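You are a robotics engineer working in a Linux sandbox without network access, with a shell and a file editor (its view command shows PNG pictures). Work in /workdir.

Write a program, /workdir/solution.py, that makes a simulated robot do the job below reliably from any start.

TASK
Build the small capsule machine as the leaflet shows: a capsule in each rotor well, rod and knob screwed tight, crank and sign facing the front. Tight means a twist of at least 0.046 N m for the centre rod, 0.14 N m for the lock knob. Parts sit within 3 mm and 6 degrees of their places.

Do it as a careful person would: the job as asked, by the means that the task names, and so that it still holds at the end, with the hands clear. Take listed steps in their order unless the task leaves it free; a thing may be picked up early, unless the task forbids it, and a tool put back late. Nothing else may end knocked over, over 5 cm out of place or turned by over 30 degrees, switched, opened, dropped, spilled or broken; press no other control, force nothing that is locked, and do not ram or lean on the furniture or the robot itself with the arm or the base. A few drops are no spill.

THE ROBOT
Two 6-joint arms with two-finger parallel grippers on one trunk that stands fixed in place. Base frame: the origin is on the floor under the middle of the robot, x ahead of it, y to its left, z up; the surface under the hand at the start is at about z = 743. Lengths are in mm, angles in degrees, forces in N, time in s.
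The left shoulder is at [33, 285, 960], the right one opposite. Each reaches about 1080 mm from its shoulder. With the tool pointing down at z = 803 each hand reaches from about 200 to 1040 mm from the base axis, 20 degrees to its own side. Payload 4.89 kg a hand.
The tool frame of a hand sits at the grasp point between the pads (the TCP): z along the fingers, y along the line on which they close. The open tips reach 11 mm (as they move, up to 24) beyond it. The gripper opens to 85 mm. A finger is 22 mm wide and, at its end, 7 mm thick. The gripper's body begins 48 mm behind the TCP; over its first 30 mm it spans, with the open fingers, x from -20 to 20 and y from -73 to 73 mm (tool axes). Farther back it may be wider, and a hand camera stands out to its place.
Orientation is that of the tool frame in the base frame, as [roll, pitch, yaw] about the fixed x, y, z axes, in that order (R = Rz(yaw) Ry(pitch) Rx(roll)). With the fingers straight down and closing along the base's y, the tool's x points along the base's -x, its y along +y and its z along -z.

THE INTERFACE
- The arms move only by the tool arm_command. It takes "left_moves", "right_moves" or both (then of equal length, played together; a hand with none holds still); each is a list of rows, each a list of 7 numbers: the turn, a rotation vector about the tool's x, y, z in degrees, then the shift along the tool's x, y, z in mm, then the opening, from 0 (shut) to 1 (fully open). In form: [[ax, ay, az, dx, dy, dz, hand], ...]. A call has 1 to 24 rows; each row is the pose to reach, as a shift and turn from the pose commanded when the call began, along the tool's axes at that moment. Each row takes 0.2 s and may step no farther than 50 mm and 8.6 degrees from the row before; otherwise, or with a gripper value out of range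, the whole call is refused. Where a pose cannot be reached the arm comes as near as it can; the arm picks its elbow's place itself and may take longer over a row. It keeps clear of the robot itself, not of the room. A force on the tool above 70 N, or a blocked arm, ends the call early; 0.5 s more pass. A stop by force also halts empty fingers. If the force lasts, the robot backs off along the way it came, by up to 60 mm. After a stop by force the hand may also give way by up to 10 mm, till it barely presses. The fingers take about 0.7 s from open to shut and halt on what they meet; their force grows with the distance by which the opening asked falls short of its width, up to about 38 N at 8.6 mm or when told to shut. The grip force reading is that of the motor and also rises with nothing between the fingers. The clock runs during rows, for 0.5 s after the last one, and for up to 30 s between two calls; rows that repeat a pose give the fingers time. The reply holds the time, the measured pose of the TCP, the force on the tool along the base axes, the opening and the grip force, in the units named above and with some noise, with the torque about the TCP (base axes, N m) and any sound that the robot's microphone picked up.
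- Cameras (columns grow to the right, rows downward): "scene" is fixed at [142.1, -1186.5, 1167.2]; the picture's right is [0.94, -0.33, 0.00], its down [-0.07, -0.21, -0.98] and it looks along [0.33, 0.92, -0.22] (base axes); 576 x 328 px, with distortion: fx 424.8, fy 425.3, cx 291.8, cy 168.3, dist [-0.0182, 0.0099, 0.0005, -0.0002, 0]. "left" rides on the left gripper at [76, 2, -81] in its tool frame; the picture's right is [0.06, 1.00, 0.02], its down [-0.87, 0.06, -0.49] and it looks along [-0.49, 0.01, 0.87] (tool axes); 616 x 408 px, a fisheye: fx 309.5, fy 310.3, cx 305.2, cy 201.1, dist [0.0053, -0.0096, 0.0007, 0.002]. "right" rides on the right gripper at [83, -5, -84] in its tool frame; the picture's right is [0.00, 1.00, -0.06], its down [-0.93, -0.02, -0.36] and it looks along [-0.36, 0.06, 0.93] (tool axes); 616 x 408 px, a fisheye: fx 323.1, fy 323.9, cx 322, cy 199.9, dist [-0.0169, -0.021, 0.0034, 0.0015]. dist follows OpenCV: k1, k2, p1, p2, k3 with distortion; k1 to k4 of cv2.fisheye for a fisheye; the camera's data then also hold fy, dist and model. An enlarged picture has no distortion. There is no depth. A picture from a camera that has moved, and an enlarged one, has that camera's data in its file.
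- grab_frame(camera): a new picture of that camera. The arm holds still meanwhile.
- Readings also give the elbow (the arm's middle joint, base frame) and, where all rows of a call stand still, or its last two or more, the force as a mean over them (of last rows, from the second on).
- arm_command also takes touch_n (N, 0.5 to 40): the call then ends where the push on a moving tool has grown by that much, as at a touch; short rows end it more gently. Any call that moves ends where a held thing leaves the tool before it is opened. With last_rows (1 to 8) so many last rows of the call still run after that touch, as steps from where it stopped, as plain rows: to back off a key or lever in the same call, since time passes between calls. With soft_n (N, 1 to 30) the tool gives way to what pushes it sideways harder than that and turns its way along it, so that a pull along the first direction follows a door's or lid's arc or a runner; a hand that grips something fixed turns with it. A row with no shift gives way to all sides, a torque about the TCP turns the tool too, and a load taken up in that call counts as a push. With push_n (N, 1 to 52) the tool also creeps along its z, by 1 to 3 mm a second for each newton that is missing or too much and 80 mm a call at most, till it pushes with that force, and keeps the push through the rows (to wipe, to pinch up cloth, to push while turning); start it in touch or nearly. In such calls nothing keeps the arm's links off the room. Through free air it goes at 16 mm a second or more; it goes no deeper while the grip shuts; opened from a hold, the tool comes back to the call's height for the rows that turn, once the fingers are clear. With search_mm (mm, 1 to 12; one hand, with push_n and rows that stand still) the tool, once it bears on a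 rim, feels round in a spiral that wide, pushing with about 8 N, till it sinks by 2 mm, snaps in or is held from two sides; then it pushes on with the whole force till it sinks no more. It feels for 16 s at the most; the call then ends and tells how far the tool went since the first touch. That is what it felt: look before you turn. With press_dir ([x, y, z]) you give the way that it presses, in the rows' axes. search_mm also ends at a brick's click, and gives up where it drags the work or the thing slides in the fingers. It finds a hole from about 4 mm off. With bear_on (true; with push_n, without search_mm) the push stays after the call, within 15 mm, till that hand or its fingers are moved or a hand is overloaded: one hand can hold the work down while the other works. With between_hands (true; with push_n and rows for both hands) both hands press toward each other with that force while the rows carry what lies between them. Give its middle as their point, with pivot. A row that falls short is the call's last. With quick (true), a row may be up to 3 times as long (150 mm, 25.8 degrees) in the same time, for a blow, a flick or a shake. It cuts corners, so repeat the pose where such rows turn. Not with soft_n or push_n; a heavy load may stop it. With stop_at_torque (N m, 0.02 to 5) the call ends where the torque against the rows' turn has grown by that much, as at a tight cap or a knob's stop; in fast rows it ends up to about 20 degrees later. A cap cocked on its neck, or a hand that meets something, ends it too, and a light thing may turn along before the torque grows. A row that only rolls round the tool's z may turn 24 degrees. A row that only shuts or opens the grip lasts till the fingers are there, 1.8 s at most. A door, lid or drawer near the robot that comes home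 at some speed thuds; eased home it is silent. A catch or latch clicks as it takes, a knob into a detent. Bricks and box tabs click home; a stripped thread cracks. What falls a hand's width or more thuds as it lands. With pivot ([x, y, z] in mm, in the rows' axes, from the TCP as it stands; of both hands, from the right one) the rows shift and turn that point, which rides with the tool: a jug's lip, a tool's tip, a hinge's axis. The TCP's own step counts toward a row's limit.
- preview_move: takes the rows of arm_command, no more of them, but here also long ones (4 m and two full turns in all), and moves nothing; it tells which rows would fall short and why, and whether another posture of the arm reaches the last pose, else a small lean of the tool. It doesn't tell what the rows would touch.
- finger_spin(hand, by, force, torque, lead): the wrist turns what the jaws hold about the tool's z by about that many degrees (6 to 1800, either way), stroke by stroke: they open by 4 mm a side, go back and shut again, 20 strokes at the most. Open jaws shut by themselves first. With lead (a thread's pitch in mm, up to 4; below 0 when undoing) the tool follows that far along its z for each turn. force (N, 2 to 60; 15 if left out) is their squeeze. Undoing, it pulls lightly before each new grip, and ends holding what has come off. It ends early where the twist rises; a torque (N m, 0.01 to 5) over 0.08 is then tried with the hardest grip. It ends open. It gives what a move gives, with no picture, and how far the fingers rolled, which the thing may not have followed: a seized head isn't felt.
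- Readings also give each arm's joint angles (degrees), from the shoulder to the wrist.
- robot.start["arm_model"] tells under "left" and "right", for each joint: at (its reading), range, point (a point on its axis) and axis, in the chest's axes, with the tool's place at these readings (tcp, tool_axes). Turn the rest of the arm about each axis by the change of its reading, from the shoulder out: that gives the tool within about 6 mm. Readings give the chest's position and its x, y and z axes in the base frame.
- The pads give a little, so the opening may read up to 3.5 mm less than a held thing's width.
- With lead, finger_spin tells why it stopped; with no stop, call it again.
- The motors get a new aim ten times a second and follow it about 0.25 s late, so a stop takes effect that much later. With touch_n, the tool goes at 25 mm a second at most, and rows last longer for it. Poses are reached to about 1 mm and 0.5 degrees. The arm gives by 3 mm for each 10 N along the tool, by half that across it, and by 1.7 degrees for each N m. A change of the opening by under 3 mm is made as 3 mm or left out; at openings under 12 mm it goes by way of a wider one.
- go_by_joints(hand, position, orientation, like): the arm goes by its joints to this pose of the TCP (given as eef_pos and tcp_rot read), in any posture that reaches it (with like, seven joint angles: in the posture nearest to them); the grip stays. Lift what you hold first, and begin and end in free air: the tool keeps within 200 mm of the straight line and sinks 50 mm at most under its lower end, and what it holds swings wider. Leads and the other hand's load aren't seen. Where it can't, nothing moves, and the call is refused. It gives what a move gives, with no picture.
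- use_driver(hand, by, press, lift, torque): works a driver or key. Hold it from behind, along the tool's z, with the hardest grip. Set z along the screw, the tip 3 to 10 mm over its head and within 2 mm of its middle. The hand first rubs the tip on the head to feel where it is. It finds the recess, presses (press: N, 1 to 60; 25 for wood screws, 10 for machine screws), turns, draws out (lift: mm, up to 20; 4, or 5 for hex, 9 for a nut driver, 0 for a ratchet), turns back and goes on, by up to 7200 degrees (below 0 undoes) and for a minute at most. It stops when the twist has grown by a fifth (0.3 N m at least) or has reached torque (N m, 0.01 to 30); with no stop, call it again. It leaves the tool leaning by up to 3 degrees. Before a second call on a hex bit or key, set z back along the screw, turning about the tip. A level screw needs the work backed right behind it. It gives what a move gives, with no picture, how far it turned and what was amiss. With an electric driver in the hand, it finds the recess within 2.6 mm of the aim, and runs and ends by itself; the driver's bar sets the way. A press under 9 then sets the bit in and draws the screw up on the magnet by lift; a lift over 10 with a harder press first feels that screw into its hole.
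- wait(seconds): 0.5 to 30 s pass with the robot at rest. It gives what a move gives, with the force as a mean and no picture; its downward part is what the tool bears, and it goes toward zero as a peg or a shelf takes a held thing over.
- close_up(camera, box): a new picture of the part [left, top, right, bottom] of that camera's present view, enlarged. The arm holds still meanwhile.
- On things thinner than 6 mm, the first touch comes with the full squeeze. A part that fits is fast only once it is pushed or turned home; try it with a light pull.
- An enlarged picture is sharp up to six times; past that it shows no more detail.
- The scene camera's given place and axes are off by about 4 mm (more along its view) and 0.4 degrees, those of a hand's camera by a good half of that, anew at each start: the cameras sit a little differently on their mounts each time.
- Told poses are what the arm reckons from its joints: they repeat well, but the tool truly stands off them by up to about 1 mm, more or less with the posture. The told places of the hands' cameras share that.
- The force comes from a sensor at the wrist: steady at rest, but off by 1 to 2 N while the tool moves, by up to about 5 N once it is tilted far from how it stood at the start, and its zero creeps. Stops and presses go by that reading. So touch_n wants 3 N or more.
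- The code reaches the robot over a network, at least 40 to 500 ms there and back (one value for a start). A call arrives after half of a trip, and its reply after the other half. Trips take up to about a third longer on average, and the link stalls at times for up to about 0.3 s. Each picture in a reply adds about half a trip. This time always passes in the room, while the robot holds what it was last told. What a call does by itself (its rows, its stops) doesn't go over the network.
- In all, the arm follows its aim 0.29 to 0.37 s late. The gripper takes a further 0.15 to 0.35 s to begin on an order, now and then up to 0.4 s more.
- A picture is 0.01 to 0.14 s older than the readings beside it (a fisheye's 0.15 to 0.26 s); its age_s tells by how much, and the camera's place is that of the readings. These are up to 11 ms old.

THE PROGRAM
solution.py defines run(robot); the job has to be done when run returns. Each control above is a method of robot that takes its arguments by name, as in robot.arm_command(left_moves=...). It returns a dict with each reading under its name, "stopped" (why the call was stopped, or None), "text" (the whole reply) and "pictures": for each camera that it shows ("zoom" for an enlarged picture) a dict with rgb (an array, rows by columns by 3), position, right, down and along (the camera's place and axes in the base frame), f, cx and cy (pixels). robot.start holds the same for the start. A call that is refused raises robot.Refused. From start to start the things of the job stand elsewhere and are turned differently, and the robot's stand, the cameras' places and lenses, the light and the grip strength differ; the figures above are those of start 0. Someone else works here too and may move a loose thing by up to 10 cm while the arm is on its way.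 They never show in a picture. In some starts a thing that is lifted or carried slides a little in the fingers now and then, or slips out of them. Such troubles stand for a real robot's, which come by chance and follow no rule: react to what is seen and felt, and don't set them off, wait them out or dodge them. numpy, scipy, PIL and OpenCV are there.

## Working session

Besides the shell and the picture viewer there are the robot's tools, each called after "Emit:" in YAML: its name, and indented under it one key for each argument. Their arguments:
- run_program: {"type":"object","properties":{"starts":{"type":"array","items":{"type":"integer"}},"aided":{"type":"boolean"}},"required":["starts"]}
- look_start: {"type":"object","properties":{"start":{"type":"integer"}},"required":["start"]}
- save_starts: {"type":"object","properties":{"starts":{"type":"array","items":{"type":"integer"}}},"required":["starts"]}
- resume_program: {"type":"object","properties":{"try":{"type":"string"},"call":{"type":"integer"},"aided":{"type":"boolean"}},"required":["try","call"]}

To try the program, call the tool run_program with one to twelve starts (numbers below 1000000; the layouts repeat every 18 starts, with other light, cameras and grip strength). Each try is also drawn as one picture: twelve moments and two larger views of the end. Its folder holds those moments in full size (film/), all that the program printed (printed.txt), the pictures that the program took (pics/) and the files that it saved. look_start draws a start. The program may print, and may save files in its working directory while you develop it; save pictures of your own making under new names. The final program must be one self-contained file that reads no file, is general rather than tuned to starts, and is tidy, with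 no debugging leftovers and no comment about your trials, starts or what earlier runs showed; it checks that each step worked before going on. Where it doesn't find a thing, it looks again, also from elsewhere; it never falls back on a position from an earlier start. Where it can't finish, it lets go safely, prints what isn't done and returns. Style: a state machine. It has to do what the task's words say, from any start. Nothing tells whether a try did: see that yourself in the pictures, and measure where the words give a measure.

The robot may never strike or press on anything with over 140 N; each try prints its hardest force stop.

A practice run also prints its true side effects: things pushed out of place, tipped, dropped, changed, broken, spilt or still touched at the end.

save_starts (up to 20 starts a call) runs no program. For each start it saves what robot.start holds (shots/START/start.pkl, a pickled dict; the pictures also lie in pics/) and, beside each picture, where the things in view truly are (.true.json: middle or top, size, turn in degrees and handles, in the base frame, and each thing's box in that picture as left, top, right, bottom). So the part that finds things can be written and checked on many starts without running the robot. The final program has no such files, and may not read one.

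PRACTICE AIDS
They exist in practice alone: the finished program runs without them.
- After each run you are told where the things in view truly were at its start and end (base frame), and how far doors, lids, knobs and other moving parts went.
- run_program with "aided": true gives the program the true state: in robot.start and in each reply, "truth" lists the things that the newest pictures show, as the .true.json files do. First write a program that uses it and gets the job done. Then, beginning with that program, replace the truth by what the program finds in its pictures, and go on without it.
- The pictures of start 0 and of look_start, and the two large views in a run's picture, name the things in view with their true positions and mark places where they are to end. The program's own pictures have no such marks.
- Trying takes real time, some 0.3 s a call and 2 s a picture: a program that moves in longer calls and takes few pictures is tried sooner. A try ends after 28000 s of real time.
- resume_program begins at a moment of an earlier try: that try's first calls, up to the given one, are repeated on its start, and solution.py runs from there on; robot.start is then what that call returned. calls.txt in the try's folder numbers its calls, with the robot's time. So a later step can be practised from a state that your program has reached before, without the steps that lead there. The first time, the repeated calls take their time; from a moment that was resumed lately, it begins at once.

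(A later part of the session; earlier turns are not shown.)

```bash
cd /workdir && cat src/c_arm.py
```

```text
# ---------------------------------------------------------------- the arms

FULL_WIDTH = 85.0
ROLL_LIMIT = 166.0
POINTING_DOWN = turn(Y, 180)


def tip_reach(width):
    """How far the finger tips stand beyond the TCP at an opening."""
    return min(23.8, np.sqrt(57.0 ** 2 - (width / 2 - 5) ** 2) - 32.0)


@functools.lru_cache(maxsize=None)
def hand_shape(width, lens):
    """The gripper with its camera and brackets, in the tool frame."""
    half, tip, (x, y, z) = width / 2, tip_reach(width), lens
    solids = [Block(40, 140, (-95, -48)), Disc(76, (-200, -95)), Block((-58, -30), 40, (-120, -82)),
              Block((x - 14, x + 25), (y - 20, y + 20), (z - 35, z - 1)), Block((36, x), 16, (-125, z - 12))]
    for side in (-1, 1):
        for across, inner, outer, back, front in ((22, half, half + 8, 38, 0), (16, half + 8, half + 14, 38, 5),
                                                  (36, half, half + 34, 58, 38),
                                                  (38, min(half, 9), half / 2 + 54, 76, 58)):
            solids.append(Block(across, (side * inner, side * outer), (tip - back, tip - front)))
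    return Shape(*solids)


def beads(a, b, radius):
    count = 2 + int(length(b - a) / 35)
    return np.c_[np.linspace(a, b, count), np.full(count, radius)]


class Hand:
    """One arm: its readings, the pose it was last sent to, its reach and the room it takes up."""

    def __init__(self, name, start, picture):
        self.name, self.other = name, None
        self.load, self.hold, self.least_width = None, np.eye(4), 0.0
        self.read(start)
        self.rest()
        self.opening = self.width
        self.lens = Lens(picture)
        self.told_mount = inverse(self.pose) @ camera_pose(picture)
        self.mount_error = np.eye(4)

        model, chest = start["arm_model"][name], pose(start["chest position"], np.array(start["chest axes"]).T)
        points, axes = carry(chest, model["point"]), np.array(model["axis"]) @ chest[:3, :3].T
        tool = chest @ pose(model["tcp"], np.array(model["tool_axes"]).T)
        self.base = points[0]
        self.hand_length = (tool[:3, 3] - points[5]) @ tool[:3, 2]
        wrist = tool[:3, 3] - self.hand_length * tool[:3, 2]
        self.offset = (wrist - self.base) @ axes[1]
        self.upper, self.fore, self.neck = (length(np.cross(b - a, axes[1])) for a, b in
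                                            ((points[1], points[3]), (points[3], points[4]), (points[4], wrist)))

    def read(self, reply):
        axes = Rotation.from_euler("xyz", reply[self.name + "_tcp_rot"], degrees=True).as_matrix()
        self.pose = pose(reply[self.name + "_eef_pos"], axes)
        self.width = float(np.clip(reply[self.name + "_gripper_width"], 0, FULL_WIDTH))
        self.force = np.array(reply[self.name + "_ft_force"])
        self.torque = np.array(reply[self.name + "_ft_torque"])
        if self.load is not None:
            self.load.pose = self.pose @ self.hold

    def take(self, load, hold):
        self.load, self.hold, self.least_width = load, hold, max(1.0, self.width - 3.5)

    def rest(self):
        """The robot has chosen the commanded pose itself: it is about where the tool stands."""
        self.aim, self.arrivals = self.pose, 1

    def arrive(self, goal):
        """The joints stop a little off their aim, now this way and now that: the mean tells the aim."""
        self.arrivals = 1 if apart(goal, self.pose)[0] > 1.5 else min(self.arrivals + 1, 6)
        self.aim = blend(goal, self.pose, 1 / self.arrivals) if length(self.force) < 8 else goal

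    @property
    def mount(self):
        return self.told_mount @ self.mount_error

    def body(self, tool=None, width=None):
        shape = hand_shape(round(self.width if width is None else width), tuple(np.round(self.told_mount[:3, 3])))
        return Body(shape, self.pose if tool is None else tool)

    def wrist_axes(self, tool):
        """The wrist's centre, the normal of the arm's plane and the way from the forearm's end to the wrist."""
        wrist = tool[:3, 3] - self.hand_length * tool[:3, 2]
        out = wrist - self.base
        angle = np.arctan2(out[1], out[0]) - np.arcsin(np.clip(self.offset / length(out[:2]), -1, 1))
        normal = np.array([-np.sin(angle), np.cos(angle), 0.0])
        return wrist, normal, unit(np.cross(tool[:3, 2], normal))

    def roll(self, tool):
        """The last joint's angle: zero with the camera under the forearm."""
        back = -self.wrist_axes(tool)[2]
        return -heading((back @ tool[:3, 0], back @ tool[:3, 1]))

    def rolled(self, tool, roll):
        return tool @ turn(Z, roll - self.roll(tool))

    def stretch(self, tool):
        wrist, _, neck = self.wrist_axes(tool)
        return length(wrist - self.neck * neck - self.base) / (self.upper + self.fore)

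    def reaches(self, tool, reserve=0.0):
        wrist, normal, _ = self.wrist_axes(tool)
        return (0.255 + 0.003 * reserve < self.stretch(tool) < 0.985 - 0.001 * reserve
                and length((wrist - self.base)[:2]) > 225 + 3 * reserve
                and abs(tool[:3, 2] @ normal) < 0.9 and abs(self.roll(tool)) < ROLL_LIMIT - reserve)

    def links(self, tool=None):
        """Balls (x, y, z, radius) that cover the upper arm, the forearm and the wrist."""
        tool = self.pose if tool is None else tool
        wrist, normal, neck = self.wrist_axes(tool)
        knuckle, side = wrist - self.neck * neck, self.offset * normal
        end = knuckle - side
        span, along = length(end - self.base), unit(end - self.base)
        reach = (span ** 2 + self.upper ** 2 - self.fore ** 2) / (2 * span)
        elbow = self.base + along * reach + np.cross(along, normal) * np.sqrt(max(self.upper ** 2 - reach ** 2, 0))
        return (beads(self.base + side, elbow + side, 68), beads(elbow, end, 52),
                np.vstack([beads(end - 0.1 * side, knuckle, 50), beads(knuckle - 15 * neck, wrist, 48),
                           beads(wrist - 20 * tool[:3, 2], wrist + 50 * tool[:3, 2], 46)]))

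    def looking(self, target, distance, azimuth, dip):
        """The tool pose at which the camera looks at the target along an azimuth, dipping below the level."""
        slant = np.degrees(np.arctan2(-self.mount[0, 2], self.mount[2, 2]))
        tool = turn(Z, azimuth) @ turn(Y, dip + slant - 90) @ POINTING_DOWN
        camera = tool @ self.mount
        return pose(target - distance * camera[:3, 2] - camera[:3, 3]) @ tool

    def path(self, start, goal, step=45.0, turn_step=8.0):
        """Poses along a straight line, rolling the way round that the last joint allows."""
        tilt = np.cross(start[:3, 2], goal[:3, 2])
        angle = np.degrees(np.arctan2(length(tilt), start[:3, 2] @ goal[:3, 2]))
        rolls = self.roll(start), self.roll(goal)
        count = 1
        while True:
            poses = [self.rolled(pose(start[:3, 3] + share * (goal[:3, 3] - start[:3, 3]),
                                      (turn(unit(tilt), share * angle) @ start)[:3, :3]),
                                 rolls[0] + share * (rolls[1] - rolls[0]))
                     for share in np.arange(1, count + 1) / count]
            worst = np.max([apart(a, b) for a, b in zip([start] + poses, poses)] / np.array([step, turn_step]))
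            worst = max(worst, abs(rolls[1] - rolls[0]) / count / 90)
            if worst <= 1 or count > 200:
                return poses
            count = int(np.ceil(count * worst))


class Trouble(Exception):
    """A step cannot go on as planned."""


class Rig:
    """The robot's controls, in terms of poses in the base frame."""

    def __init__(self, robot):
        self.robot = robot
        self.hands = [Hand(name, robot.start, robot.start["pictures"][name]) for name in HANDS]
        self.hands[1].other, self.hands[0].other = self.hands

    def call(self, control, **arguments):
        try:
            reply = getattr(self.robot, control)(**arguments)
        except self.robot.Refused as refusal:
            raise Trouble(f"{control} was refused: {refusal}") from refusal
        for hand in self.hands:
            if hand.name + "_eef_pos" in reply:
                hand.read(reply)
        return reply

    def follow(self, hand, poses, **options):
        """Play the poses as rows; the result is why the robot stopped early, or None."""
        for first in range(0, len(poses), 24):
            steps = [inverse(hand.aim) @ goal for goal in poses[first:first + 24]]
            rows = [[*map(float, (*rotation_vector(s), *s[:3, 3], hand.opening / FULL_WIDTH))] for s in steps]
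            reply = self.call("arm_command", **{hand.name + "_moves": rows}, **options)
            if hand.load is not None and hand.width < hand.least_width:
                lost, hand.load = hand.load, None
                hand.rest()
                raise Trouble(f"the {lost.name} slipped out of the fingers")
            if reply["stopped"] or "push_n" in options:
                hand.rest()
                return reply["stopped"]
            hand.aim = hand.aim @ steps[-1]
        hand.arrive(poses[-1])
        return None

    def slide(self, hand, *goals, step=40.0, settle=2, **options):
        starts = (hand.aim, *goals)
        poses = [p for a, b in zip(starts, goals) for p in hand.path(a, b, step)]
        return self.follow(hand, poses + [goals[-1]] * settle, **options)

    def feel(self, hand, *goals, step=4.0, force=4.0):
        """Move slowly, and stop at a touch."""
        return self.slide(hand, *goals, step=step, settle=1, touch_n=force)

    def set_jaws(self, hand, width):
        hand.opening = float(np.clip(width, 0, FULL_WIDTH))
        self.follow(hand, [hand.aim])

    def frame(self, hand):
        picture = self.call("grab_frame", camera=hand.name)["pictures"][hand.name]
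        return View(picture, hand, self.hands)

    def close_up(self, hand, centre, radius):
        """An enlarged picture of a ball of space."""
        whole = hand.lens
        local = carry(inverse(hand.pose @ hand.mount), centre)
        half = float(np.clip(whole.f[0] * np.arctan2(radius, length(local)), whole.size[0] / 12, 200))
        u, v = np.clip(whole.pixels(local), half, whole.size - half)
        box = [int(u - half), int(v - half), int(u + half), int(v + half)]
        return View(self.call("close_up", camera=hand.name, box=box)["pictures"]["zoom"], hand, self.hands)
```

```bash
cd /workdir && cat src/d_vision.py
```

```text
# ---------------------------------------------------------------- pictures

def camera_pose(picture):
    axes = np.array([picture["right"], picture["down"], picture["along"]], float).T
    return pose(picture["position"], Rotation.from_matrix(axes).as_matrix())


class Lens:
    def __init__(self, picture):
        self.f = np.array([picture["f"], picture.get("fy", picture["f"])])
        self.centre = np.array([picture["cx"], picture["cy"]])
        self.size = np.array(picture["rgb"].shape[1::-1])
        self.fisheye = picture["dist"] if picture.get("model") == "fisheye" else None

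    def pixels(self, local):
        if self.fisheye is None:
            return self.centre + self.f * local[..., :2] / np.maximum(local[..., 2:], 1.0)
        off = np.maximum(np.hypot(local[..., 0], local[..., 1]), 1e-9)
        angle = np.arctan2(off, local[..., 2])
        bent = angle * np.polyval([*self.fisheye[::-1], 1.0], angle ** 2)
        return self.centre + self.f * local[..., :2] * (bent / off)[..., None]


EDGE_BINS = 12


def slope_products(image):
    du, dv = (cv2.Scharr(image, cv2.CV_32F, *order, scale=1 / 32) for order in ((1, 0), (0, 1)))
    return [cv2.transform(product, np.ones((1, 3))) for product in (du * du, dv * dv, du * dv)]


class View:
    """A picture from a hand's camera, with the grippers as they stood."""

    def __init__(self, picture, hand, hands):
        self.rgb, self.lens, self.hand = picture["rgb"], Lens(picture), hand
        self.pose = camera_pose(picture) @ hand.mount_error
        fingers = Shape(hand.body().shape.solids[0], *hand.body().shape.solids[5:])
        self.screens = [Body(fingers, hand.pose)] + [h.body() for h in hands if h is not hand]
        self.edge_maps = {}

    @property
    def eye(self):
        return self.pose[:3, 3]

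    def pixels(self, points):
        return self.lens.pixels(carry(inverse(self.pose), points))

    def grain(self, point):
        """Millimetres to a pixel at a point."""
        return length(point - self.eye) / self.lens.f[0]

    def shows(self, points, screens=()):
        pixels = self.pixels(points)
        shown = ((pixels > 3) & (pixels < self.lens.size - 4)).all(-1)
        if self.lens.fisheye is not None:
            shown &= length(pixels - self.lens.centre) < 0.48 * self.lens.size[0]
        rays = unit(points - self.eye)
        for screen in dict.fromkeys((*self.screens, *screens)):
            if (length(np.cross(rays[shown], screen.middle - self.eye)) < screen.radius).any():
                shown[shown] = ~screen.hides(points[shown], self.eye)
        return shown

    def edges(self, body, screens=()):
        """The body's edge points that show, with their tangents, in the body's frame."""
        rows = body.shape.edges(body.local(self.eye))
        return rows[self.shows(body.world(rows[:, :3]), [s for s in screens if s is not body])]

    def normals(self, points, tangents):
        along = self.pixels(points + 0.1 * tangents) - self.pixels(points)
        return unit(np.c_[-along[:, 1], along[:, 0]])

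    def clear(self):
        """One at the pixels that lie in the lens's circle and show no gripper, zero elsewhere."""
        mask = np.zeros(self.rgb.shape[:2], np.float32)
        cv2.circle(mask, tuple(map(int, self.lens.centre)), int(0.49 * self.lens.size[0]), 1, -1)
        for screen in self.screens:
            for solid in screen.shape.solids:
                cv2.fillConvexPoly(mask, cv2.convexHull(np.int32(self.pixels(screen.world(solid.skin(20))))), 0)
        return cv2.erode(mask, np.ones((9, 9)), borderValue=0)

    @property
    def tones(self):
        """The picture on a scale on which an edge is about as strong in shade as in light."""
        return 100 * np.log(self.rgb.astype(np.float32) + 25)

    def smooth(self):
        return cv2.GaussianBlur(self.tones, (0, 0), 0.9)

    def tint(self):
        """Red and blue against green at each pixel, with the colour cast taken out."""
        tint = self.smooth[..., [0, 2]] - self.smooth[..., [1]]
        bright, white = tint[::3, ::3][self.rgb[::3, ::3].min(-1) > 90], np.zeros(2)
        for _ in range(4):
            near = length(bright - white) < 11
            white = bright[near].mean(0) if near.sum() > 50 else white
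        return (tint - white).astype(np.float32)

    def noise(self):
        blurred = cv2.blur(self.smooth, (1, 5))
        return max(0.3, float(np.median(length(blurred[:, 1:] - blurred[:, :-1]))))

    def nearest_edges(self, pixels, normals, reach):
        """Across each point, the offset in pixels to the likeliest edge, and how clear that edge is."""
        offsets = np.arange(-reach - 1, reach + 1.01, 0.5)
        profile = 0
        for aside in range(-2, 3):
            at = (pixels + aside * normals[:, ::-1] * (1, -1))[:, None] + offsets[:, None] * normals[:, None]
            profile = profile + cv2.remap(self.smooth, at.astype(np.float32), None, cv2.INTER_LINEAR,
                                          borderMode=cv2.BORDER_REPLICATE) / 5
        slope = length(profile[:, 2:] - profile[:, :-2]) / self.noise
        before, here, after, offsets = slope[:, :-2], slope[:, 1:-1], slope[:, 2:], offsets[2:-2]
        merit = ((here >= before) & (here > after)) * here / (here + 10) * np.exp(-(offsets / reach) ** 2)
        best = np.arange(len(pixels)), merit.argmax(1)
        between = 0.5 * (before[best] - after[best]) / np.minimum(before[best] - 2 * here[best] + after[best], -1e-6)
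        clarity = np.clip((here[best] - 2) / 3, 0, 1) * (merit[best] > 0)
        return offsets[best[1]] + 0.5 * np.clip(between, -0.5, 0.5), clarity

    def edge_map(self, shrink, spread):
        """For each direction, how well each pixel of the shrunken picture suits an edge across it, in percent."""
        if (shrink, spread) not in self.edge_maps:
            small = cv2.resize(self.tones, None, fx=1 / shrink, fy=1 / shrink, interpolation=cv2.INTER_AREA)
            uu, vv, uv = slope_products(cv2.GaussianBlur(small, (0, 0), 0.6))
            direction, power = 0.5 * np.arctan2(2 * uv, uu - vv), uu + vv
            strength = power / (power + max(6.0, 5 * np.median(power)))
            maps = [strength * np.cos(direction - np.float32(np.pi * i / EDGE_BINS)) ** 12 for i in range(EDGE_BINS)]
            if spread:
                patch = cv2.getStructuringElement(cv2.MORPH_ELLIPSE, (2 * spread + 1,) * 2)
                maps = [cv2.dilate(m, patch) for m in maps]
            maps = np.array([cv2.GaussianBlur(m, (0, 0), 0.7 + 0.3 * spread) for m in maps])
            self.edge_maps[shrink, spread] = np.rint(100 * (maps - 0.6 * maps.mean(0))).astype(np.int8)
        return self.edge_maps[shrink, spread]


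def lookup(image, pixels, *layer):
    rows, columns = image.shape[-2:]
    u, v = np.moveaxis(np.rint(pixels).astype(int), -1, 0)
    return image[(*layer, np.clip(v, 0, rows - 1), np.clip(u, 0, columns - 1))]


def thinned(rows, count):
    return rows[np.linspace(0, len(rows) - 1, min(count, len(rows))).astype(int)]


def edge_support(views, body, offsets, tolerance, screens=()):
    """How well the pictures bear out the body's edges at each of the offsets, within a tolerance in mm."""
    total, weight = np.zeros(len(offsets)), 0.2
    for view in views:
        rows = view.edges(body, screens)
        if len(rows) < 12:
            continue
        slack = tolerance / view.grain(body.middle)
        shrink = int(np.clip(slack / 1.5, 1, 4))
        share, rows = min(1.0, len(rows) / (2 * body.radius)), thinned(rows, 90)
        points = body.world(rows[:, :3])
        normals = view.normals(points, rows[:, 3:] @ body.pose[:3, :3].T)
        bins = np.rint(np.arctan2(normals[:, 1], normals[:, 0]) / np.pi * EDGE_BINS).astype(int) % EDGE_BINS
        pixels = (view.pixels(points + offsets[:, None]) + 0.5) / shrink - 0.5
        total += share * lookup(view.edge_map(shrink, int(np.clip(slack / shrink - 0.5, 0, 3))), pixels, bins).mean(1)
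        weight += share
    return total / weight / 100


def grid(reach, step, first=X, second=Y):
    ticks = np.arange(-round(reach / step), round(reach / step) + 1) * step
    return np.array([a * first + b * second for a in ticks for b in ticks if np.hypot(a, b) <= reach + 0.1])


def about(point, rotation):
    return pose(point) @ rotation @ pose(-point)


# ---------------------------------------------------------------- fitting shapes to pictures

class Freedom:
    """A small unknown motion that some bodies and views share.

    The spread is that of three shifts, three turns and the scale; each member has a frame in which they count.
    """

    def __init__(self, frames, spread):
        self.frames, self.spread, self.value = frames, spread, np.zeros(7)

    def stiffness(self):
        return np.maximum(np.r_[self.spread, np.zeros(7 - len(self.spread))], 1e-4) ** -2.0

    def move_to(self, value):
        step = twist(value) @ inverse(twist(self.value))
        for member, frame in self.frames.items():
            member.pose = frame @ step @ inverse(frame) @ member.pose
            if isinstance(member, Body) and len(self.spread) == 7:
                member.scale *= 1 + value[6] - self.value[6]
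        self.value = value


def free(body, spread, riders=()):
    return Freedom(dict.fromkeys((body, *riders), pose(body.middle)), spread)


FINE = (2.5, 1.6, 1.0, 0.6, 0.5)


def fit(views, bodies, freedoms, screens=(), reaches=FINE):
    """Use the freedoms to lay the bodies' edges on those in the pictures; gives the share of edges found."""
    prior = np.concatenate([f.stiffness() for f in freedoms])

    def measure(view, body, rows, reach):
        points = body.world(rows[:, :3])
        pixels, normals = view.pixels(points), view.normals(points, rows[:, 3:] @ body.pose[:3, :3].T)
        grain = view.grain(body.middle)
        window = max(2.0, reach / grain)
        offsets, clarity = view.nearest_edges(pixels, normals, window)
        gain = np.stack([((view.pixels(points + 0.01 * axis) - pixels) * normals).sum(1) / 0.01
                         for axis in (X, Y, Z)], 1)
        jacobian = np.zeros((len(points), len(freedoms), 7))
        for (i, freedom), (member, sign) in itertools.product(enumerate(freedoms), ((body, 1), (view, -1))):
            if member in freedom.frames:
                axes, lever = freedom.frames[member][:3, :3], points - freedom.frames[member][:3, 3]
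                growth = (gain * (points - body.pose[:3, 3])).sum(1) * (len(freedom.spread) == 7)
                jacobian[:, i] += sign * np.c_[gain @ axes, np.radians(np.cross(lever, gain) @ axes), growth]
        error = np.hypot(0.7, 0.25 / grain)
        return np.c_[offsets / error, clarity, np.full(len(points), 0.3 * window / error),
                     jacobian.reshape(len(points), -1) / error]

    for round_, reach in enumerate(reaches):
        if round_ in (0, 2):
            shown = [(view, body, view.edges(body, (*bodies, *screens))) for view in views for body in bodies]
        table = [measure(view, body, rows, reach) for view, body, rows in shown if len(rows)]
        if not table:
            return 0.0
        table = np.vstack(table)
        (offsets, clarity, softness), jacobian = table[:, :3].T, table[:, 3:]
        values = np.concatenate([f.value for f in freedoms])
        change = np.zeros(len(values))
        for _ in range(8):
            weights = clarity / (1 + ((offsets - jacobian @ change) / softness) ** 2) ** 2
            change = np.linalg.solve(jacobian.T @ (jacobian * weights[:, None]) + np.diag(prior),
                                     jacobian.T @ (weights * offsets) - prior * values)
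        for freedom, value in zip(freedoms, (values + change).reshape(-1, 7)):
            freedom.move_to(value)
    found = (clarity > 0.3) & (np.abs(offsets - jacobian @ change) < 1.7 * softness)
    return found.sum() / max(20, len(found))


def search(views, bodies, freedom, guesses, offsets, screens=(), tolerance=1.2, tries=3, may_stay=False):
    """Fit from the most promising guesses for a freedom, each at its best offset; gives the share found."""
    sign, trials, results = 1 if bodies[0] in freedom.frames else -1, [], []
    axes = next(iter(freedom.frames.values()))[:3, :3]
    for guess in guesses:
        freedom.move_to(np.r_[guess, np.zeros(7 - len(guess))])
        support = sum(body.radius * edge_support(views, body, offsets, tolerance, screens) for body in bodies)
        trials.append((support.max(), freedom.value + np.r_[sign * offsets[support.argmax()] @ axes, 0, 0, 0, 0]))
    starts = [value for _, value in sorted(trials, key=lambda trial: -trial[0])[:tries]]
    for value in [np.zeros(7)] * may_stay + starts:
        freedom.move_to(value)
        found = fit(views, bodies, [freedom], screens, np.geomspace(1.5 * tolerance, 0.5, 5))
        results.append((found * (1 if value.any() else 1.1), freedom.value))
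    share, value = max(results, key=lambda result: result[0])
    freedom.move_to(value)
    return share


def turns_about(axis, angles):
    return [np.r_[0, 0, 0, angle * axis] for angle in angles]


def lock_on(view, bodies, centre, screens, reach, ranges, angles):
    """Shift and turn a view till it agrees with the bodies; gives that freedom and the share found."""
    freedom = Freedom({view: pose(centre)}, (9, 9, 9, 0.3, 0.3, 9))
    guesses = [np.r_[farther * unit(view.eye - centre), 0, 0, angle] for farther in ranges for angle in angles]
    return freedom, search([view], bodies, freedom, guesses, grid(reach, 1.0, *view.pose[:3, :2].T), screens, tries=4)
```

```bash
cd /workdir && cat src/e_find.py
```

```text
# ---------------------------------------------------------------- finding things on the table

CELL = 2.5
LAYER = 4.0
TABLE_WIDTH, TABLE_DEPTH = 1290, 700
SKY = 1e5 * Z
CHANCE = 0.2  # the merit that a shape may get where there is no such thing


def likeness(view, colour):
    """How much each pixel looks like a colour."""
    strength, hue = cv2.cartToPolar(view.tint[..., 0], view.tint[..., 1], angleInDegrees=True)
    return (np.clip(3 - 2 * np.abs(wrap(hue - colour.hue)) / colour.leeway, 0, 1)
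            * np.clip(1 + np.minimum(strength - colour.least, colour.most - strength) / 8, 0, 1))


class Chart:
    """Several views laid onto level planes over a part of the table."""

    def __init__(self, views, table, low, high):
        self.views, self.table, self.layers = views, table, {}
        ticks = [np.arange(a, b, CELL, dtype=np.float32) for a, b in zip(low[:2], high[:2])]
        self.cells = np.stack(np.meshgrid(*ticks, [table], indexing="ij"), -1)[:, :, 0]

    def laid(self, view, image, height):
        """The image on the plane at a height, and how much each cell of it counts."""
        knots = self.cells[::4, ::4] + height * Z
        pixels, trust = (cv2.warpAffine(np.float32(values), 4 * np.eye(2, 3), self.cells.shape[1::-1],
                                        borderMode=cv2.BORDER_REPLICATE)
                         for values in (view.pixels(knots), unit(view.eye - knots)[..., 2] ** 6))
        return (cv2.remap(image, pixels, None, cv2.INTER_LINEAR, borderMode=cv2.BORDER_REPLICATE),
                cv2.remap(view.clear, pixels, None, cv2.INTER_NEAREST) * trust)

    def mean(self, laid):
        return sum(image * weight for image, weight in laid) / (0.05 + sum(weight for _, weight in laid))

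    def layer(self, index):
        """The edges at one height, as the cosine and the sine of twice their normal's angle."""
        if index not in self.layers:
            laid = []
            for view in self.views:
                image, weight = self.laid(view, view.smooth, index * LAYER)
                yy, xx, xy = slope_products(image)
                laid.append((np.array([xx - yy, 2 * xy]) / (xx + yy + 25 + 4 * view.noise ** 2), weight))
            self.layers[index] = [cv2.GaussianBlur(half, (0, 0), 0.6) for half in self.mean(laid)]
        return self.layers[index]

    def colour(self, body):
        height, size = 1.3 * body.middle[2] - 0.3 * body.bottom - self.table, int(body.radius / CELL) + 1
        laid = [self.laid(view, likeness(view, COLOURS[body.name]), height) for view in self.views]
        return cv2.blur(self.mean(laid), (size, size))

    def peaks(self, group, allowed, count):
        """The motions over the table that bring a group of bodies to its likeliest places."""
        centre, points, tangents = group[0].middle * (1, 1, 0) + self.table * Z, [], []
        for body in group:
            rows = body.shape.edges(body.local(SKY))
            world, along = body.world(rows[:, :3]), rows[:, 3:] @ body.pose[:3, :3].T
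            hidden = [other.hides(world, SKY) for other in group] + [np.abs(along[:, 2]) > 0.95]
            hidden += [world[:, 2] > self.table + 30] * (body.name == "leaflet")
            points.append(world[~np.any(hidden, 0)] - centre)
            tangents.append(along[~np.any(hidden, 0)])
        rows = thinned(np.c_[np.vstack(points), np.vstack(tangents)], 120)
        reach = length(rows[:, :2]).max()
        pad, (height, width) = int(reach / CELL) + 2, allowed.shape
        levels = np.rint(rows[:, 2] / LAYER).astype(int)
        layers = {level: [np.pad(half, pad) for half in self.layer(level)] for level in set(levels)}
        top, top_angle = np.zeros((2, height, width), np.float32)
        for angle in np.arange(0, 360, np.degrees(1.6 * CELL / reach)):
            score, turned = np.zeros((height, width), np.float32), carry(turn(Z, angle), rows.reshape(-1, 2, 3))
            for (point, tangent), level in zip(turned, levels):
                i, j = pad + np.rint(point[:2] / CELL).astype(int)
                normal = 2 * np.radians(heading(tangent) + 90)
                for half, factor in zip(layers[level], (np.cos(normal), np.sin(normal))):
                    cv2.scaleAdd(half[i:i + height, j:j + width], factor / len(rows), score, score)
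            top_angle[score > top], top = angle, np.maximum(top, score)
        top = top * allowed * (0.15 + self.colour(group[0]) if group[0].name in COLOURS else 1)
        motions = []
        while len(motions) < count and top.max() > 0:
            cell = np.unravel_index(top.argmax(), top.shape)
            motions.append(pose(self.cells[cell]) @ turn(Z, top_angle[cell]) @ pose(-centre))
            top[length(self.cells - self.cells[cell]) < 20] = 0
        return motions


def table_borders(views, table):
    """The edges of the table, where the wood ends: rows of an outward normal and a distance."""
    chart = Chart(views, table, (330, -1200), (1400, 1200))
    steps, wood = [], []
    for view in views:
        tint, weight = chart.laid(view, view.tint, 0)
        seen = cv2.erode(weight, np.ones((7, 7)))[::2, ::2] > 0.003
        typical = np.median(tint[(weight > 0.3) & (length(tint) > 15) & (tint[..., 0] > 0)], 0)
        share = cv2.GaussianBlur(np.clip(tint @ typical / (typical @ typical), 0, 1), (0, 0), 1)
        steps.append((-np.dstack(np.gradient(share))[::2, ::2], seen[..., None]))
        wood.append((length(tint[::2, ::2] - typical) < 0.35 * length(typical), seen))
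    steps, wood, cells = chart.mean(steps), chart.mean(wood), chart.cells[::2, ::2]

    def border(angle):
        """How much like the table's edge each line across a direction is, in steps of 5 mm from the base."""
        normal = turn(Z, angle)[:3, 0]
        bins = np.rint(np.maximum(cells @ normal, 0) / 5).astype(int).ravel()
        step = np.convolve(np.bincount(bins, (steps @ normal[:2]).ravel(), 400), (1, 2, 2, 2, 1), "same")
        beyond = np.roll(np.cumsum(np.bincount(bins, wood.ravel(), 400)[::-1])[::-1], -3)
        return np.where(np.arange(400) > 60, step - beyond / 15, -np.inf)

    def outline(angle):
        far, left, right = (border(angle + side) for side in (0, 90, -90))
        span = TABLE_WIDTH // 5
        sides = left[:span] + right[span:0:-1]
        ahead, aside = 5 * far.argmax(), 5 * sides.argmax()
        normals = [turn(Z, angle + side)[:3, 0] for side in (0, 90, -90, 180)]
        return far.max() + sides.max(), np.c_[normals, (ahead, aside, TABLE_WIDTH - aside, TABLE_DEPTH - ahead)]

    return best(map(outline, range(-40, 41)))[1]


def resting(body, tilt, table):
    """The body lying on the table with a tilt about its x."""
    body = body.moved(turn(X, tilt))
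    return body.moved(shift(z=table - body.bottom) @ body.pose)


def colour_share(views, patches, screens=()):
    """The share of the visible points of the patches (points, colour) that show their colour."""
    samples = [lookup(likeness(view, colour), view.pixels(points[view.shows(points, screens)]))
               for view in views for points, colour in patches]
    return float(np.concatenate([[0.3] * 3, *samples]).mean())


def merit(views, group, screens):
    """How well edges and colours bear out a group of bodies: about 0.5 where it truly is."""
    body, screens = group[0], [*group, *screens]
    result = max(edge_support(views, member, np.zeros((1, 3)), 1.5, screens)[0] for member in group)
    if body.name in COLOURS:
        result *= min(1.0, 0.3 + 1.5 * colour_share(views, [(thinned(body.skin, 400), COLOURS[body.name])], screens))
    marks = [replace(body, shape=mark) for mark in TELLTALES.get(body.name, ()) if body.pose[2, 2] < 0.7]
    result *= 0.6 + min((edge_support(views, mark, np.zeros((1, 3)), 1.0, screens)[0] for mark in marks
                         if any(len(view.edges(mark, screens)) >= 12 for view in views)), default=0.4)
    patches = [(member.world(patch.skin(4)), colour) for member in group
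               for patch, colour in PATCHES.get(member.name, ())]
    return result * (0.5 + 0.7 * colour_share(views, patches, screens) if patches else 1)


def flips(body, any_face):
    """The motions that lay a resting body on any other face, or only on one on which it looks much the same."""
    pairs = TILTS.get(body.name, ())
    for tilts in [sum(pairs, ())] if any_face else pairs:
        for now, then in itertools.permutations(tilts, 2):
            if abs(wrap(body.tilt - now)) < 10:
                flip = about(body.middle, turn(Z, 180) @ turn(body.pose[:3, 0], then - now))
                yield shift(z=body.bottom - body.moved(flip @ body.pose).bottom) @ flip


def settle(views, group, screens, reach, tolerance, spread=(0.5, 0, 0, 20), turns=None, flip_odds=0.8, any_face=False):
    """Copies of a resting group with their merits: fitted as it lies and in its look-alike poses.

    Of two faces, the one that has fewer edges to show explains less of the pictures and is rated down.
    """
    body, faces = group[0], []
    centre = body.world((body.shape.solids[0].low + body.shape.solids[0].high) / 2)
    centre[2] = body.bottom
    nudges = turns_about(Z, np.arange(-2, 3) * np.degrees(1.5 * tolerance / body.radius))
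    others = [screen for screen in screens if screen not in group]

    def fitted(motion):
        copies = [member.moved(motion @ member.pose) for member in group]
        freedom = Freedom(dict.fromkeys(copies, pose(centre)), (reach, reach, *spread))
        search(views, copies, freedom, nudges, grid(reach, tolerance / 1.3), others, tolerance, tries=2)
        return merit(views, copies, others), copies[0]

    for flip in (np.eye(4), *flips(body, any_face)):
        tipped = abs(body.pose[2, 2]) > 0.99 > abs((flip @ body.pose)[2, 2])
        angles = range(0, 360, 20) if tipped else turns or LOOK_ALIKE.get(body.name, (0,))
        rated = [fitted(about(centre, turn(Z, angle)) @ flip) for angle in angles]
        faces.append((1 + sum(len(view.edges(best(rated)[1], others)) for view in views), rated))
    most = max(count for count, _ in faces)
    return [((flip_odds if face else 1) * min(rating, CHANCE + (rating - CHANCE) * count / most), candidate)
            for face, (count, rated) in enumerate(faces) for rating, candidate in rated]


def best(rated):
    return max(rated, key=lambda entry: entry[0], default=(0.0, None))


class Finder:
    """Finds the things on the table in a set of views."""

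    def __init__(self, views, room):
        self.views, self.room = views, room
        far, left, right, near = room.borders[:, :3] * room.borders[:, 3:]
        corners = [end + side for end in (far, near) for side in (left, right)]
        self.chart = Chart(views, room.table, np.min(corners, 0) - 50 * X, np.max(corners, 0))

    def footprint(self, thing):
        local = thing.local(self.chart.cells + (thing.middle[2] - self.room.table) * Z)
        return ((local > thing.shape.low) & (local < thing.shape.high)).all(-1)

    def free_cells(self):
        cells = self.chart.cells
        allowed = (cells @ self.room.borders[:, :3].T < self.room.borders[:, 3] - (0, 0, 15, 5)).all(-1)
        for thing in self.room.things:
            if thing.name == "leaflet":
                local = thing.local(cells)
                allowed &= (np.abs(local[..., 0]) > thing.shape.high[0]) | (local[..., 1] < 0)
            else:
                allowed &= ~self.footprint(thing)
        return allowed

    def views_of(self, body):
        views = [view for view in self.views if view.shows(thinned(body.skin, 30), self.room.things).mean() > 0.4]
        return sorted(views, key=lambda view: view.grain(body.middle))[:4]

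    def rate(self, group, *settings):
        return best(settle(self.views_of(group[0]), group, self.room.things, *(settings or (5.0, 2.0))))

    def within(self, cells, group, count, *settings):
        return [self.rate([body.moved(motion @ body.pose) for body in group], *settings)
                for motion in self.chart.peaks(group, cells, count)]

    def lying(self, model, cells, height, count):
        """Where the model may lie on a level top, rated by the edges that no known thing accounts for."""
        screens = self.room.things + [replace(thing, shape=Wireframe(thing.shape)) for thing in self.room.things]
        return [(min(rating, merit(self.views_of(body), [body], screens)) * (0.85 if rank else 1), body)
                for rank, tilts in enumerate(TILTS.get(model.name, [(0,)]))
                for rating, body in self.within(cells, [resting(model, tilts[0], height)], count)]

    def add(self, name, count, lost=False, seats=()):
        """Add up to so many things of a kind to the room; one that was lost may also lie on another or on a seat."""
        room, (holder, places) = self.room, HOLDERS.get(name, ("", ()))
        model, wanted = room.model(name), len(room.named(name)) + count
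        slots = [thing.pose @ pose(np.array(place) * thing.scale) for thing in room.named(holder) for place in places]
        rated = [self.rate([model.moved(slot)], 3.0, 2.0) for slot in (*slots, *seats)]
        likely = [body for _, body in rated]

        def promise(entry):
            rating, body = entry
            misses = sum(miss.name == name and length(miss.middle - body.middle) < 20
                         and abs(miss.pose[2, 2] - body.pose[2, 2]) < 0.3 for miss in room.misses)
            return rating * 0.6 ** misses * (1.25 if body in likely else 1)

        def accept(least):
            for rating, body in sorted(rated, key=promise, reverse=True):
                known = room.named(name)
                if rating > least and len(known) < wanted and all(length(body.middle - k.middle) > 20 for k in known):
                    room.things.append(body)
            return len(room.named(name)) == wanted

        least = 0.17 if name == "rod" else 0.25
        if lost or not accept(least):
            rated += self.lying(model, self.free_cells(), room.table, count + 1 + 2 * lost)
            for thing in [thing for thing in room.things if lost and thing.name in TOPS]:
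                rated += self.lying(model, self.footprint(thing), thing.world(TOPS[thing.name] * Z)[2], 1)
            accept(least)
        log('find', name, sorted((round(m, 2), round(b.tilt), round(b.bottom - room.table)) for m, b in rated)[::-1][:count + 3])  #D

    def leaflet(self):
        model, rated = resting(Body(SHAPES["leaflet"], np.eye(4), 1.0, "leaflet"), -25, self.room.table), []
        for motion in self.chart.peaks([model], self.free_cells(), 12):
            body = model.moved(motion @ model.pose)
            if body.pose[0, 1] < 0:
                body.pose = about(body.pose[:3, 3], turn(Z, 180)) @ body.pose
            if colour_share(self.views, [(thinned(body.skin, 400), TEAL)]) > 0.01:
                freedom = Freedom({body: pose(body.pose[:3, 3])}, (30, 30, 3, 0, 0, 5, 0.1))
                guesses = [np.r_[np.zeros(6), growth] for growth in np.arange(-0.1, 0.07, 0.02)]
                offsets = np.outer(np.arange(-40, 41, 4), body.pose[:3, 0])
                search(self.views, [body], freedom, guesses, offsets, tolerance=6.0, tries=1)
                rated.append((merit(self.views, [body], ()), body))
        return best(rated)
```

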